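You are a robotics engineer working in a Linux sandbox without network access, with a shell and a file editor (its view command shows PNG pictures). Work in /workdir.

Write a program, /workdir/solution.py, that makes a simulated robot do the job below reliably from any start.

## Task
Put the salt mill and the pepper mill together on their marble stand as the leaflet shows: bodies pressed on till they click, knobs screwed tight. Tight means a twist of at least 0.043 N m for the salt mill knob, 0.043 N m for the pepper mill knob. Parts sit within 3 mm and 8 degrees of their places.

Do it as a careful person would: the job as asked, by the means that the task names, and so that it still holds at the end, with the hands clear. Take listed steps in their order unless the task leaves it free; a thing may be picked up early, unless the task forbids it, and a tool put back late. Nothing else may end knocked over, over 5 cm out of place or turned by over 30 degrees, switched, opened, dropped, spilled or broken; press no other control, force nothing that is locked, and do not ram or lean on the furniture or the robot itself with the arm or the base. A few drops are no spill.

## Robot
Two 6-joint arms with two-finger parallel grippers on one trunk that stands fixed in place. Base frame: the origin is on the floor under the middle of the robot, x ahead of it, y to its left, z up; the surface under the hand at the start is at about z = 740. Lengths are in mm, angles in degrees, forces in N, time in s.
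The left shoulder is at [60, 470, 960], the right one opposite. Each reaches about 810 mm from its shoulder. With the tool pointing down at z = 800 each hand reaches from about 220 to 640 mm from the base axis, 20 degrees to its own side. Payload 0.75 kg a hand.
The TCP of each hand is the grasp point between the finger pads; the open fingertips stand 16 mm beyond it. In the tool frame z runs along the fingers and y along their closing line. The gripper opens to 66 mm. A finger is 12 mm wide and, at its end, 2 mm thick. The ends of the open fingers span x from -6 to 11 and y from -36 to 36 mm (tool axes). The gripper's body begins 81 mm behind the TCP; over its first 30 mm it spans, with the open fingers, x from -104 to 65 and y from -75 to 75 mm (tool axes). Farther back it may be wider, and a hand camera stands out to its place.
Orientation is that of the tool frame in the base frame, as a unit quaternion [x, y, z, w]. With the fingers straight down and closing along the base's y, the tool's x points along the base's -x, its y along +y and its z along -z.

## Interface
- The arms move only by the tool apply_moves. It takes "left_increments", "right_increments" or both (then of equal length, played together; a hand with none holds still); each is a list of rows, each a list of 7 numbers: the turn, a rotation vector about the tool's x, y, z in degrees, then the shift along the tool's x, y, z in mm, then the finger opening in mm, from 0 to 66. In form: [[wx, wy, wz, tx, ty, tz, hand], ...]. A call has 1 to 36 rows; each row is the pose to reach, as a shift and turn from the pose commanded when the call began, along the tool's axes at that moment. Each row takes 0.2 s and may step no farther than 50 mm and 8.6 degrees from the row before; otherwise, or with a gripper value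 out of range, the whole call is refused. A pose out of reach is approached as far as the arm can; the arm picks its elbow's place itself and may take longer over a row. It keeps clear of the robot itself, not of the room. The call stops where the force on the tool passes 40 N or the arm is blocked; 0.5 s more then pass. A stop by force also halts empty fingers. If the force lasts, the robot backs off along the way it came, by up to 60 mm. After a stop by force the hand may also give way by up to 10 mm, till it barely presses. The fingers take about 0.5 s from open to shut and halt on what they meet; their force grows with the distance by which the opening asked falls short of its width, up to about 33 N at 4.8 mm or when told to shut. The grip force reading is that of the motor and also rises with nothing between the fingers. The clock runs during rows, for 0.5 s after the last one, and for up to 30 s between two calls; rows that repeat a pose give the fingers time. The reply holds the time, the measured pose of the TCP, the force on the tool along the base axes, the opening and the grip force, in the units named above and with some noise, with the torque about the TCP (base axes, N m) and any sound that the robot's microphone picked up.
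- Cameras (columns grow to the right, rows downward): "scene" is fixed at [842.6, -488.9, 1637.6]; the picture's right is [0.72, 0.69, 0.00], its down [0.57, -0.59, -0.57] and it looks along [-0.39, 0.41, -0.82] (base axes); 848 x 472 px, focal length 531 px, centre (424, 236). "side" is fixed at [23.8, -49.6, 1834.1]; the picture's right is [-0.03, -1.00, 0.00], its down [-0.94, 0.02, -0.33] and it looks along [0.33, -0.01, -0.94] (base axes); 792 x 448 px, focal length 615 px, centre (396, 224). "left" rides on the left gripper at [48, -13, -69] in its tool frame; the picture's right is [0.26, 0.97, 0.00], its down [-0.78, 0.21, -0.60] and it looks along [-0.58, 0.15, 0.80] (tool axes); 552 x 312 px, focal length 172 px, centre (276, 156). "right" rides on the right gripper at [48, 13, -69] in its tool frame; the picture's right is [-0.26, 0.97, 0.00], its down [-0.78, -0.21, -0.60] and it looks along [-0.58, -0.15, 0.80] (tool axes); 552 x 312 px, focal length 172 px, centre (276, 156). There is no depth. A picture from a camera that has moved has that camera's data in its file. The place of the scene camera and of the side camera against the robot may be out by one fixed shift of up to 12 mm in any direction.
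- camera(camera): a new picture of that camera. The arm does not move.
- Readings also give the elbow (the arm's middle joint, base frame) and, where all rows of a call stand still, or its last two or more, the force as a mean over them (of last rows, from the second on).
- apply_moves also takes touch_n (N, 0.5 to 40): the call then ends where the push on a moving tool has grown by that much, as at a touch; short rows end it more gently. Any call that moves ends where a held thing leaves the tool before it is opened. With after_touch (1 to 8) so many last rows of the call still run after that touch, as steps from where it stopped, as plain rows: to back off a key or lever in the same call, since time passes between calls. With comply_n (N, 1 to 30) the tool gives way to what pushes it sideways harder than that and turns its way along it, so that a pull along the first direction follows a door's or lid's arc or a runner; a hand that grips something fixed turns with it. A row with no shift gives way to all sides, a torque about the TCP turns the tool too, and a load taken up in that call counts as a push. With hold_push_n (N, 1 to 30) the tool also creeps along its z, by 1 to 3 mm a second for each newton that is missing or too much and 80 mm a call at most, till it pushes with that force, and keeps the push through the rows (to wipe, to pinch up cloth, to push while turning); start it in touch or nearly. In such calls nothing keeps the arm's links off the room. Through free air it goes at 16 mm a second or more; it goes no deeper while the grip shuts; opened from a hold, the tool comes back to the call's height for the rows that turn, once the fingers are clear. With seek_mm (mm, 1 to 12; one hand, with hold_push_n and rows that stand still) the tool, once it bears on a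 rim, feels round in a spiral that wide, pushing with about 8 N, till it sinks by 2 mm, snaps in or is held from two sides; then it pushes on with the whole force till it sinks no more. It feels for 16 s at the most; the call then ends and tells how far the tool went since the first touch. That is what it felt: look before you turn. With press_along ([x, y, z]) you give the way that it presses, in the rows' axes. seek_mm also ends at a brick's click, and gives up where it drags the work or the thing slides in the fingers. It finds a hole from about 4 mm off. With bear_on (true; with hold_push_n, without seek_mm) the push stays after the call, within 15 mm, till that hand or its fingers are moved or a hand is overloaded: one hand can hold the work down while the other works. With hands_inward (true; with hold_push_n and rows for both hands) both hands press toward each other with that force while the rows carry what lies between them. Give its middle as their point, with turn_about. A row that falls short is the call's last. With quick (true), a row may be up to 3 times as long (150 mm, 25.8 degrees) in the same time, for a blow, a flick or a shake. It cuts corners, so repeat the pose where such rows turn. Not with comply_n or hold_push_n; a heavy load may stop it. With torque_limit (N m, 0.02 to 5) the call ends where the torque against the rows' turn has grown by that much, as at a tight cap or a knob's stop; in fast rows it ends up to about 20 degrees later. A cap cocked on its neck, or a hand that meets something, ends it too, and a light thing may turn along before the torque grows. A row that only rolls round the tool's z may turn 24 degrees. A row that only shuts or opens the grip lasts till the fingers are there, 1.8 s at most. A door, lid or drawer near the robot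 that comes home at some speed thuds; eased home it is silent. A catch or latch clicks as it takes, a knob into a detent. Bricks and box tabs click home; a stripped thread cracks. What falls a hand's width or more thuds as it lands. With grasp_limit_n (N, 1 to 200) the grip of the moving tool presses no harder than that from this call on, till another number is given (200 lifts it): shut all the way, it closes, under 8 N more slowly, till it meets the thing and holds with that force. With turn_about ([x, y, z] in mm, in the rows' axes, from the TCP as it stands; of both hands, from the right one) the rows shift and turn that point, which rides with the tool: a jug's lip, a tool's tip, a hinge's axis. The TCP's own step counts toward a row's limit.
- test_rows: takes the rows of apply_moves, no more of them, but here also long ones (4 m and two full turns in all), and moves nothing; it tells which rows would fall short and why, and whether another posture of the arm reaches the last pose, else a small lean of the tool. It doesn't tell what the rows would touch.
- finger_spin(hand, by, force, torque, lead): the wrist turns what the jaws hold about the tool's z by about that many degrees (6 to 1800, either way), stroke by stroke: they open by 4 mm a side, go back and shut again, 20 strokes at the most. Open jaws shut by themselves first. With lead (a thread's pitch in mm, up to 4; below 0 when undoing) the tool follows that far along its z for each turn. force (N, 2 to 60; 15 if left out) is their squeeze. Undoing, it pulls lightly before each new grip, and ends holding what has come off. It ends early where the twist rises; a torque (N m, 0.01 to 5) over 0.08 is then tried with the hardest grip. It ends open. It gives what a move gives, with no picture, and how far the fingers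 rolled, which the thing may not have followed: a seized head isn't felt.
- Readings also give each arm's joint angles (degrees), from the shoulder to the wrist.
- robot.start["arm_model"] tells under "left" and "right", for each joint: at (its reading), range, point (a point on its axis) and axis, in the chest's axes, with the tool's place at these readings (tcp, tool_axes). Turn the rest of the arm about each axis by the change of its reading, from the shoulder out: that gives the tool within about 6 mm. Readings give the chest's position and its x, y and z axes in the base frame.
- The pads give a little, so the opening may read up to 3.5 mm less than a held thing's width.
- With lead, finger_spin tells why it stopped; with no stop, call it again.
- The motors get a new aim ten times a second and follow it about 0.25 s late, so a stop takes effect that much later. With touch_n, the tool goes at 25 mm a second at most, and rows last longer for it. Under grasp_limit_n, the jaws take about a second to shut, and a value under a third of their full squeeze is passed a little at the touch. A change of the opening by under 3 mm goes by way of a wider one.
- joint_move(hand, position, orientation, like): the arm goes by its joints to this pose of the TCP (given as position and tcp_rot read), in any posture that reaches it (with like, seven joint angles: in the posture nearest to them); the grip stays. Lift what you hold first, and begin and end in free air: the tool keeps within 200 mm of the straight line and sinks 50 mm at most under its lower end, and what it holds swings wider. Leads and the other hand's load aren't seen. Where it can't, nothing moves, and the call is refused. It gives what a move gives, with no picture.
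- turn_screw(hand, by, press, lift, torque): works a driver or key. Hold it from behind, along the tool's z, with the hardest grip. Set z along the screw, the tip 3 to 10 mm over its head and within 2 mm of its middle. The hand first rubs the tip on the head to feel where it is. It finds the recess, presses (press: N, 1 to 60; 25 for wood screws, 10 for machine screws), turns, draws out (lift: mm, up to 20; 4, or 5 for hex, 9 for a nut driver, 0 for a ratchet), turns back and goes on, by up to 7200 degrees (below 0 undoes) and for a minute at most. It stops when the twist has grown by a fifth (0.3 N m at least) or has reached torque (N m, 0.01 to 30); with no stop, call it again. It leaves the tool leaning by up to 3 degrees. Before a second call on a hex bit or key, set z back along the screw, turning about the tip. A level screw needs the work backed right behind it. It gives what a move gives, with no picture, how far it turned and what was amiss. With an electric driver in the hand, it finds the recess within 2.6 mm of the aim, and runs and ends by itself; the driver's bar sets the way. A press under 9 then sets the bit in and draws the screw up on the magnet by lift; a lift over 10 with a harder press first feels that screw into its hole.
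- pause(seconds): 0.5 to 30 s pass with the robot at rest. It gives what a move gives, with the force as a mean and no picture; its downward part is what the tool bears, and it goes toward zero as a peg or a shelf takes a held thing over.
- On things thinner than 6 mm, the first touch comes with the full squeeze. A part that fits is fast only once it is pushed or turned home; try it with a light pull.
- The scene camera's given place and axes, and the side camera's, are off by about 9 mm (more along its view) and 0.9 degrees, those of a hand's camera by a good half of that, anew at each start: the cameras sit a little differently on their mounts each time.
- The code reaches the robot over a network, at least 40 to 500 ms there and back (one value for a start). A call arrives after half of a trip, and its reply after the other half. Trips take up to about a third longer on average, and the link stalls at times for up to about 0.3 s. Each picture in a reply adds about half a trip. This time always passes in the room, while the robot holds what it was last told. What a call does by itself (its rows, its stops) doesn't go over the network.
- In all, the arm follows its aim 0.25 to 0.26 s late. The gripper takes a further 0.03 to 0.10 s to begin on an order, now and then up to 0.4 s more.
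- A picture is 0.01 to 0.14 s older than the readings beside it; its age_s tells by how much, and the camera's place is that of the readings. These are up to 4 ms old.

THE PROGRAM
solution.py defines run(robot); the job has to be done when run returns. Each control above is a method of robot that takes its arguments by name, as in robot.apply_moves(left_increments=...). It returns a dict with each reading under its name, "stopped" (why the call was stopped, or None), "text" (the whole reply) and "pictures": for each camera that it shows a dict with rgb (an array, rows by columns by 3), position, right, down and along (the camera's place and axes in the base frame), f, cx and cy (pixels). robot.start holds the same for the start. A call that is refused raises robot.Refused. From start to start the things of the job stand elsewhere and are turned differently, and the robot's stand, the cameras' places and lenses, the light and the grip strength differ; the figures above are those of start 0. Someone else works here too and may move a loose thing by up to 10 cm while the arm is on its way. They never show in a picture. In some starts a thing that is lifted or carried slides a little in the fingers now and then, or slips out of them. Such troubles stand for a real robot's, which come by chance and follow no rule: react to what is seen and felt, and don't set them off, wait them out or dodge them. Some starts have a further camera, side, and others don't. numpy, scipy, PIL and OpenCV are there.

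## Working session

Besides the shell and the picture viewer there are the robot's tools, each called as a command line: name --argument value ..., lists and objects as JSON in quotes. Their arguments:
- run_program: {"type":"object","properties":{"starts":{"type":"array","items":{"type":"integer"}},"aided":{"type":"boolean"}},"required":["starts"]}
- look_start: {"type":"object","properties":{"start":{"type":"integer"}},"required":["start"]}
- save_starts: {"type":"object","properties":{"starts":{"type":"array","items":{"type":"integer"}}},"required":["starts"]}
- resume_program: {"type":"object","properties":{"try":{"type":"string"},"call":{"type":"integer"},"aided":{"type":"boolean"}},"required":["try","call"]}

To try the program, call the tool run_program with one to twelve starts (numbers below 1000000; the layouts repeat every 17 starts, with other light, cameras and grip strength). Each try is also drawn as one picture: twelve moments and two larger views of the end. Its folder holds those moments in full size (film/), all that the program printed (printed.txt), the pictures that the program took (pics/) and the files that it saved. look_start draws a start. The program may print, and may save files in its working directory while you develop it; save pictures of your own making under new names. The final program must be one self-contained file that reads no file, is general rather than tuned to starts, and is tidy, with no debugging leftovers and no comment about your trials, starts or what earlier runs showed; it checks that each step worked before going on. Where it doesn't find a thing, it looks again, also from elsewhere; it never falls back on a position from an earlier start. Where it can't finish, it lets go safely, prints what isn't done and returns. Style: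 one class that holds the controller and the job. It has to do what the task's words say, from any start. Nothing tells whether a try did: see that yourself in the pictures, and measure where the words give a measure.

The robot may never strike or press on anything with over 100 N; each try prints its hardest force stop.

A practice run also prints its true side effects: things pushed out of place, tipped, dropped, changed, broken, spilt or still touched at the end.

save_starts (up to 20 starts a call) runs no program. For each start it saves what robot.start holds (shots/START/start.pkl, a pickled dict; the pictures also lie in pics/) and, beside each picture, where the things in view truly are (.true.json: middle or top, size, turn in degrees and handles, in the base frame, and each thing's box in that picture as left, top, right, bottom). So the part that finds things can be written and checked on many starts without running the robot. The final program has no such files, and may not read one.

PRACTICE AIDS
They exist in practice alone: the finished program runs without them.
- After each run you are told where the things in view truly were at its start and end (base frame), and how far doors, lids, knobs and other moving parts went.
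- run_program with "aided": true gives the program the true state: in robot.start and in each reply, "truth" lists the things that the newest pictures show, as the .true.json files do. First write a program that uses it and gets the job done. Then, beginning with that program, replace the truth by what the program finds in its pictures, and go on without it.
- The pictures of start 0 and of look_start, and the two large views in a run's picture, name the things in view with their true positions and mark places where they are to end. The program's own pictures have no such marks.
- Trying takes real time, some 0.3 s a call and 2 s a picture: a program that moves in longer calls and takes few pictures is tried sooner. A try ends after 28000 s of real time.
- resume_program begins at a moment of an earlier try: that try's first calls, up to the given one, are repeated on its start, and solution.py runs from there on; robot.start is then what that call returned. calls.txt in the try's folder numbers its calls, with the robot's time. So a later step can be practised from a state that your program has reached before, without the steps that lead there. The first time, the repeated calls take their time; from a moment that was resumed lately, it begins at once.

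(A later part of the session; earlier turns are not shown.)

View /workdir/v/ends.png

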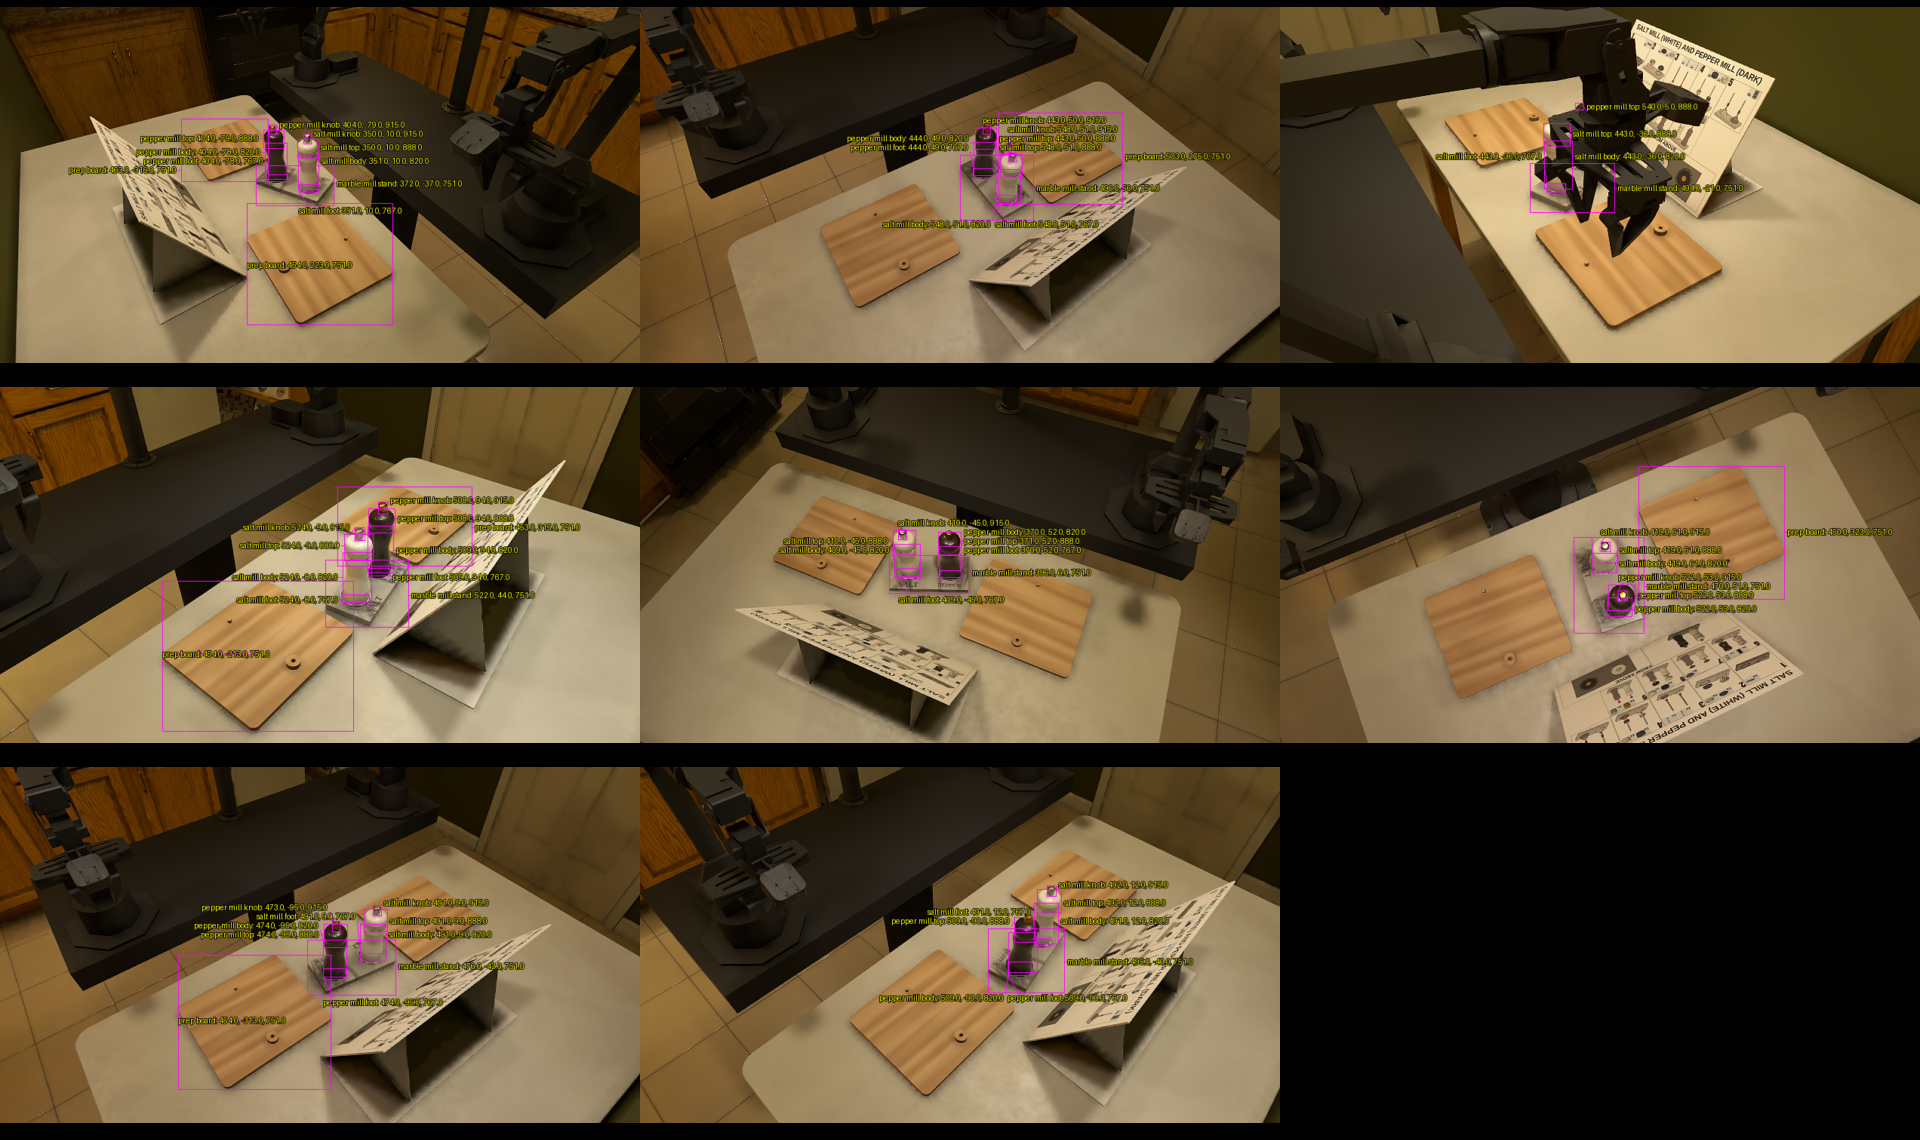

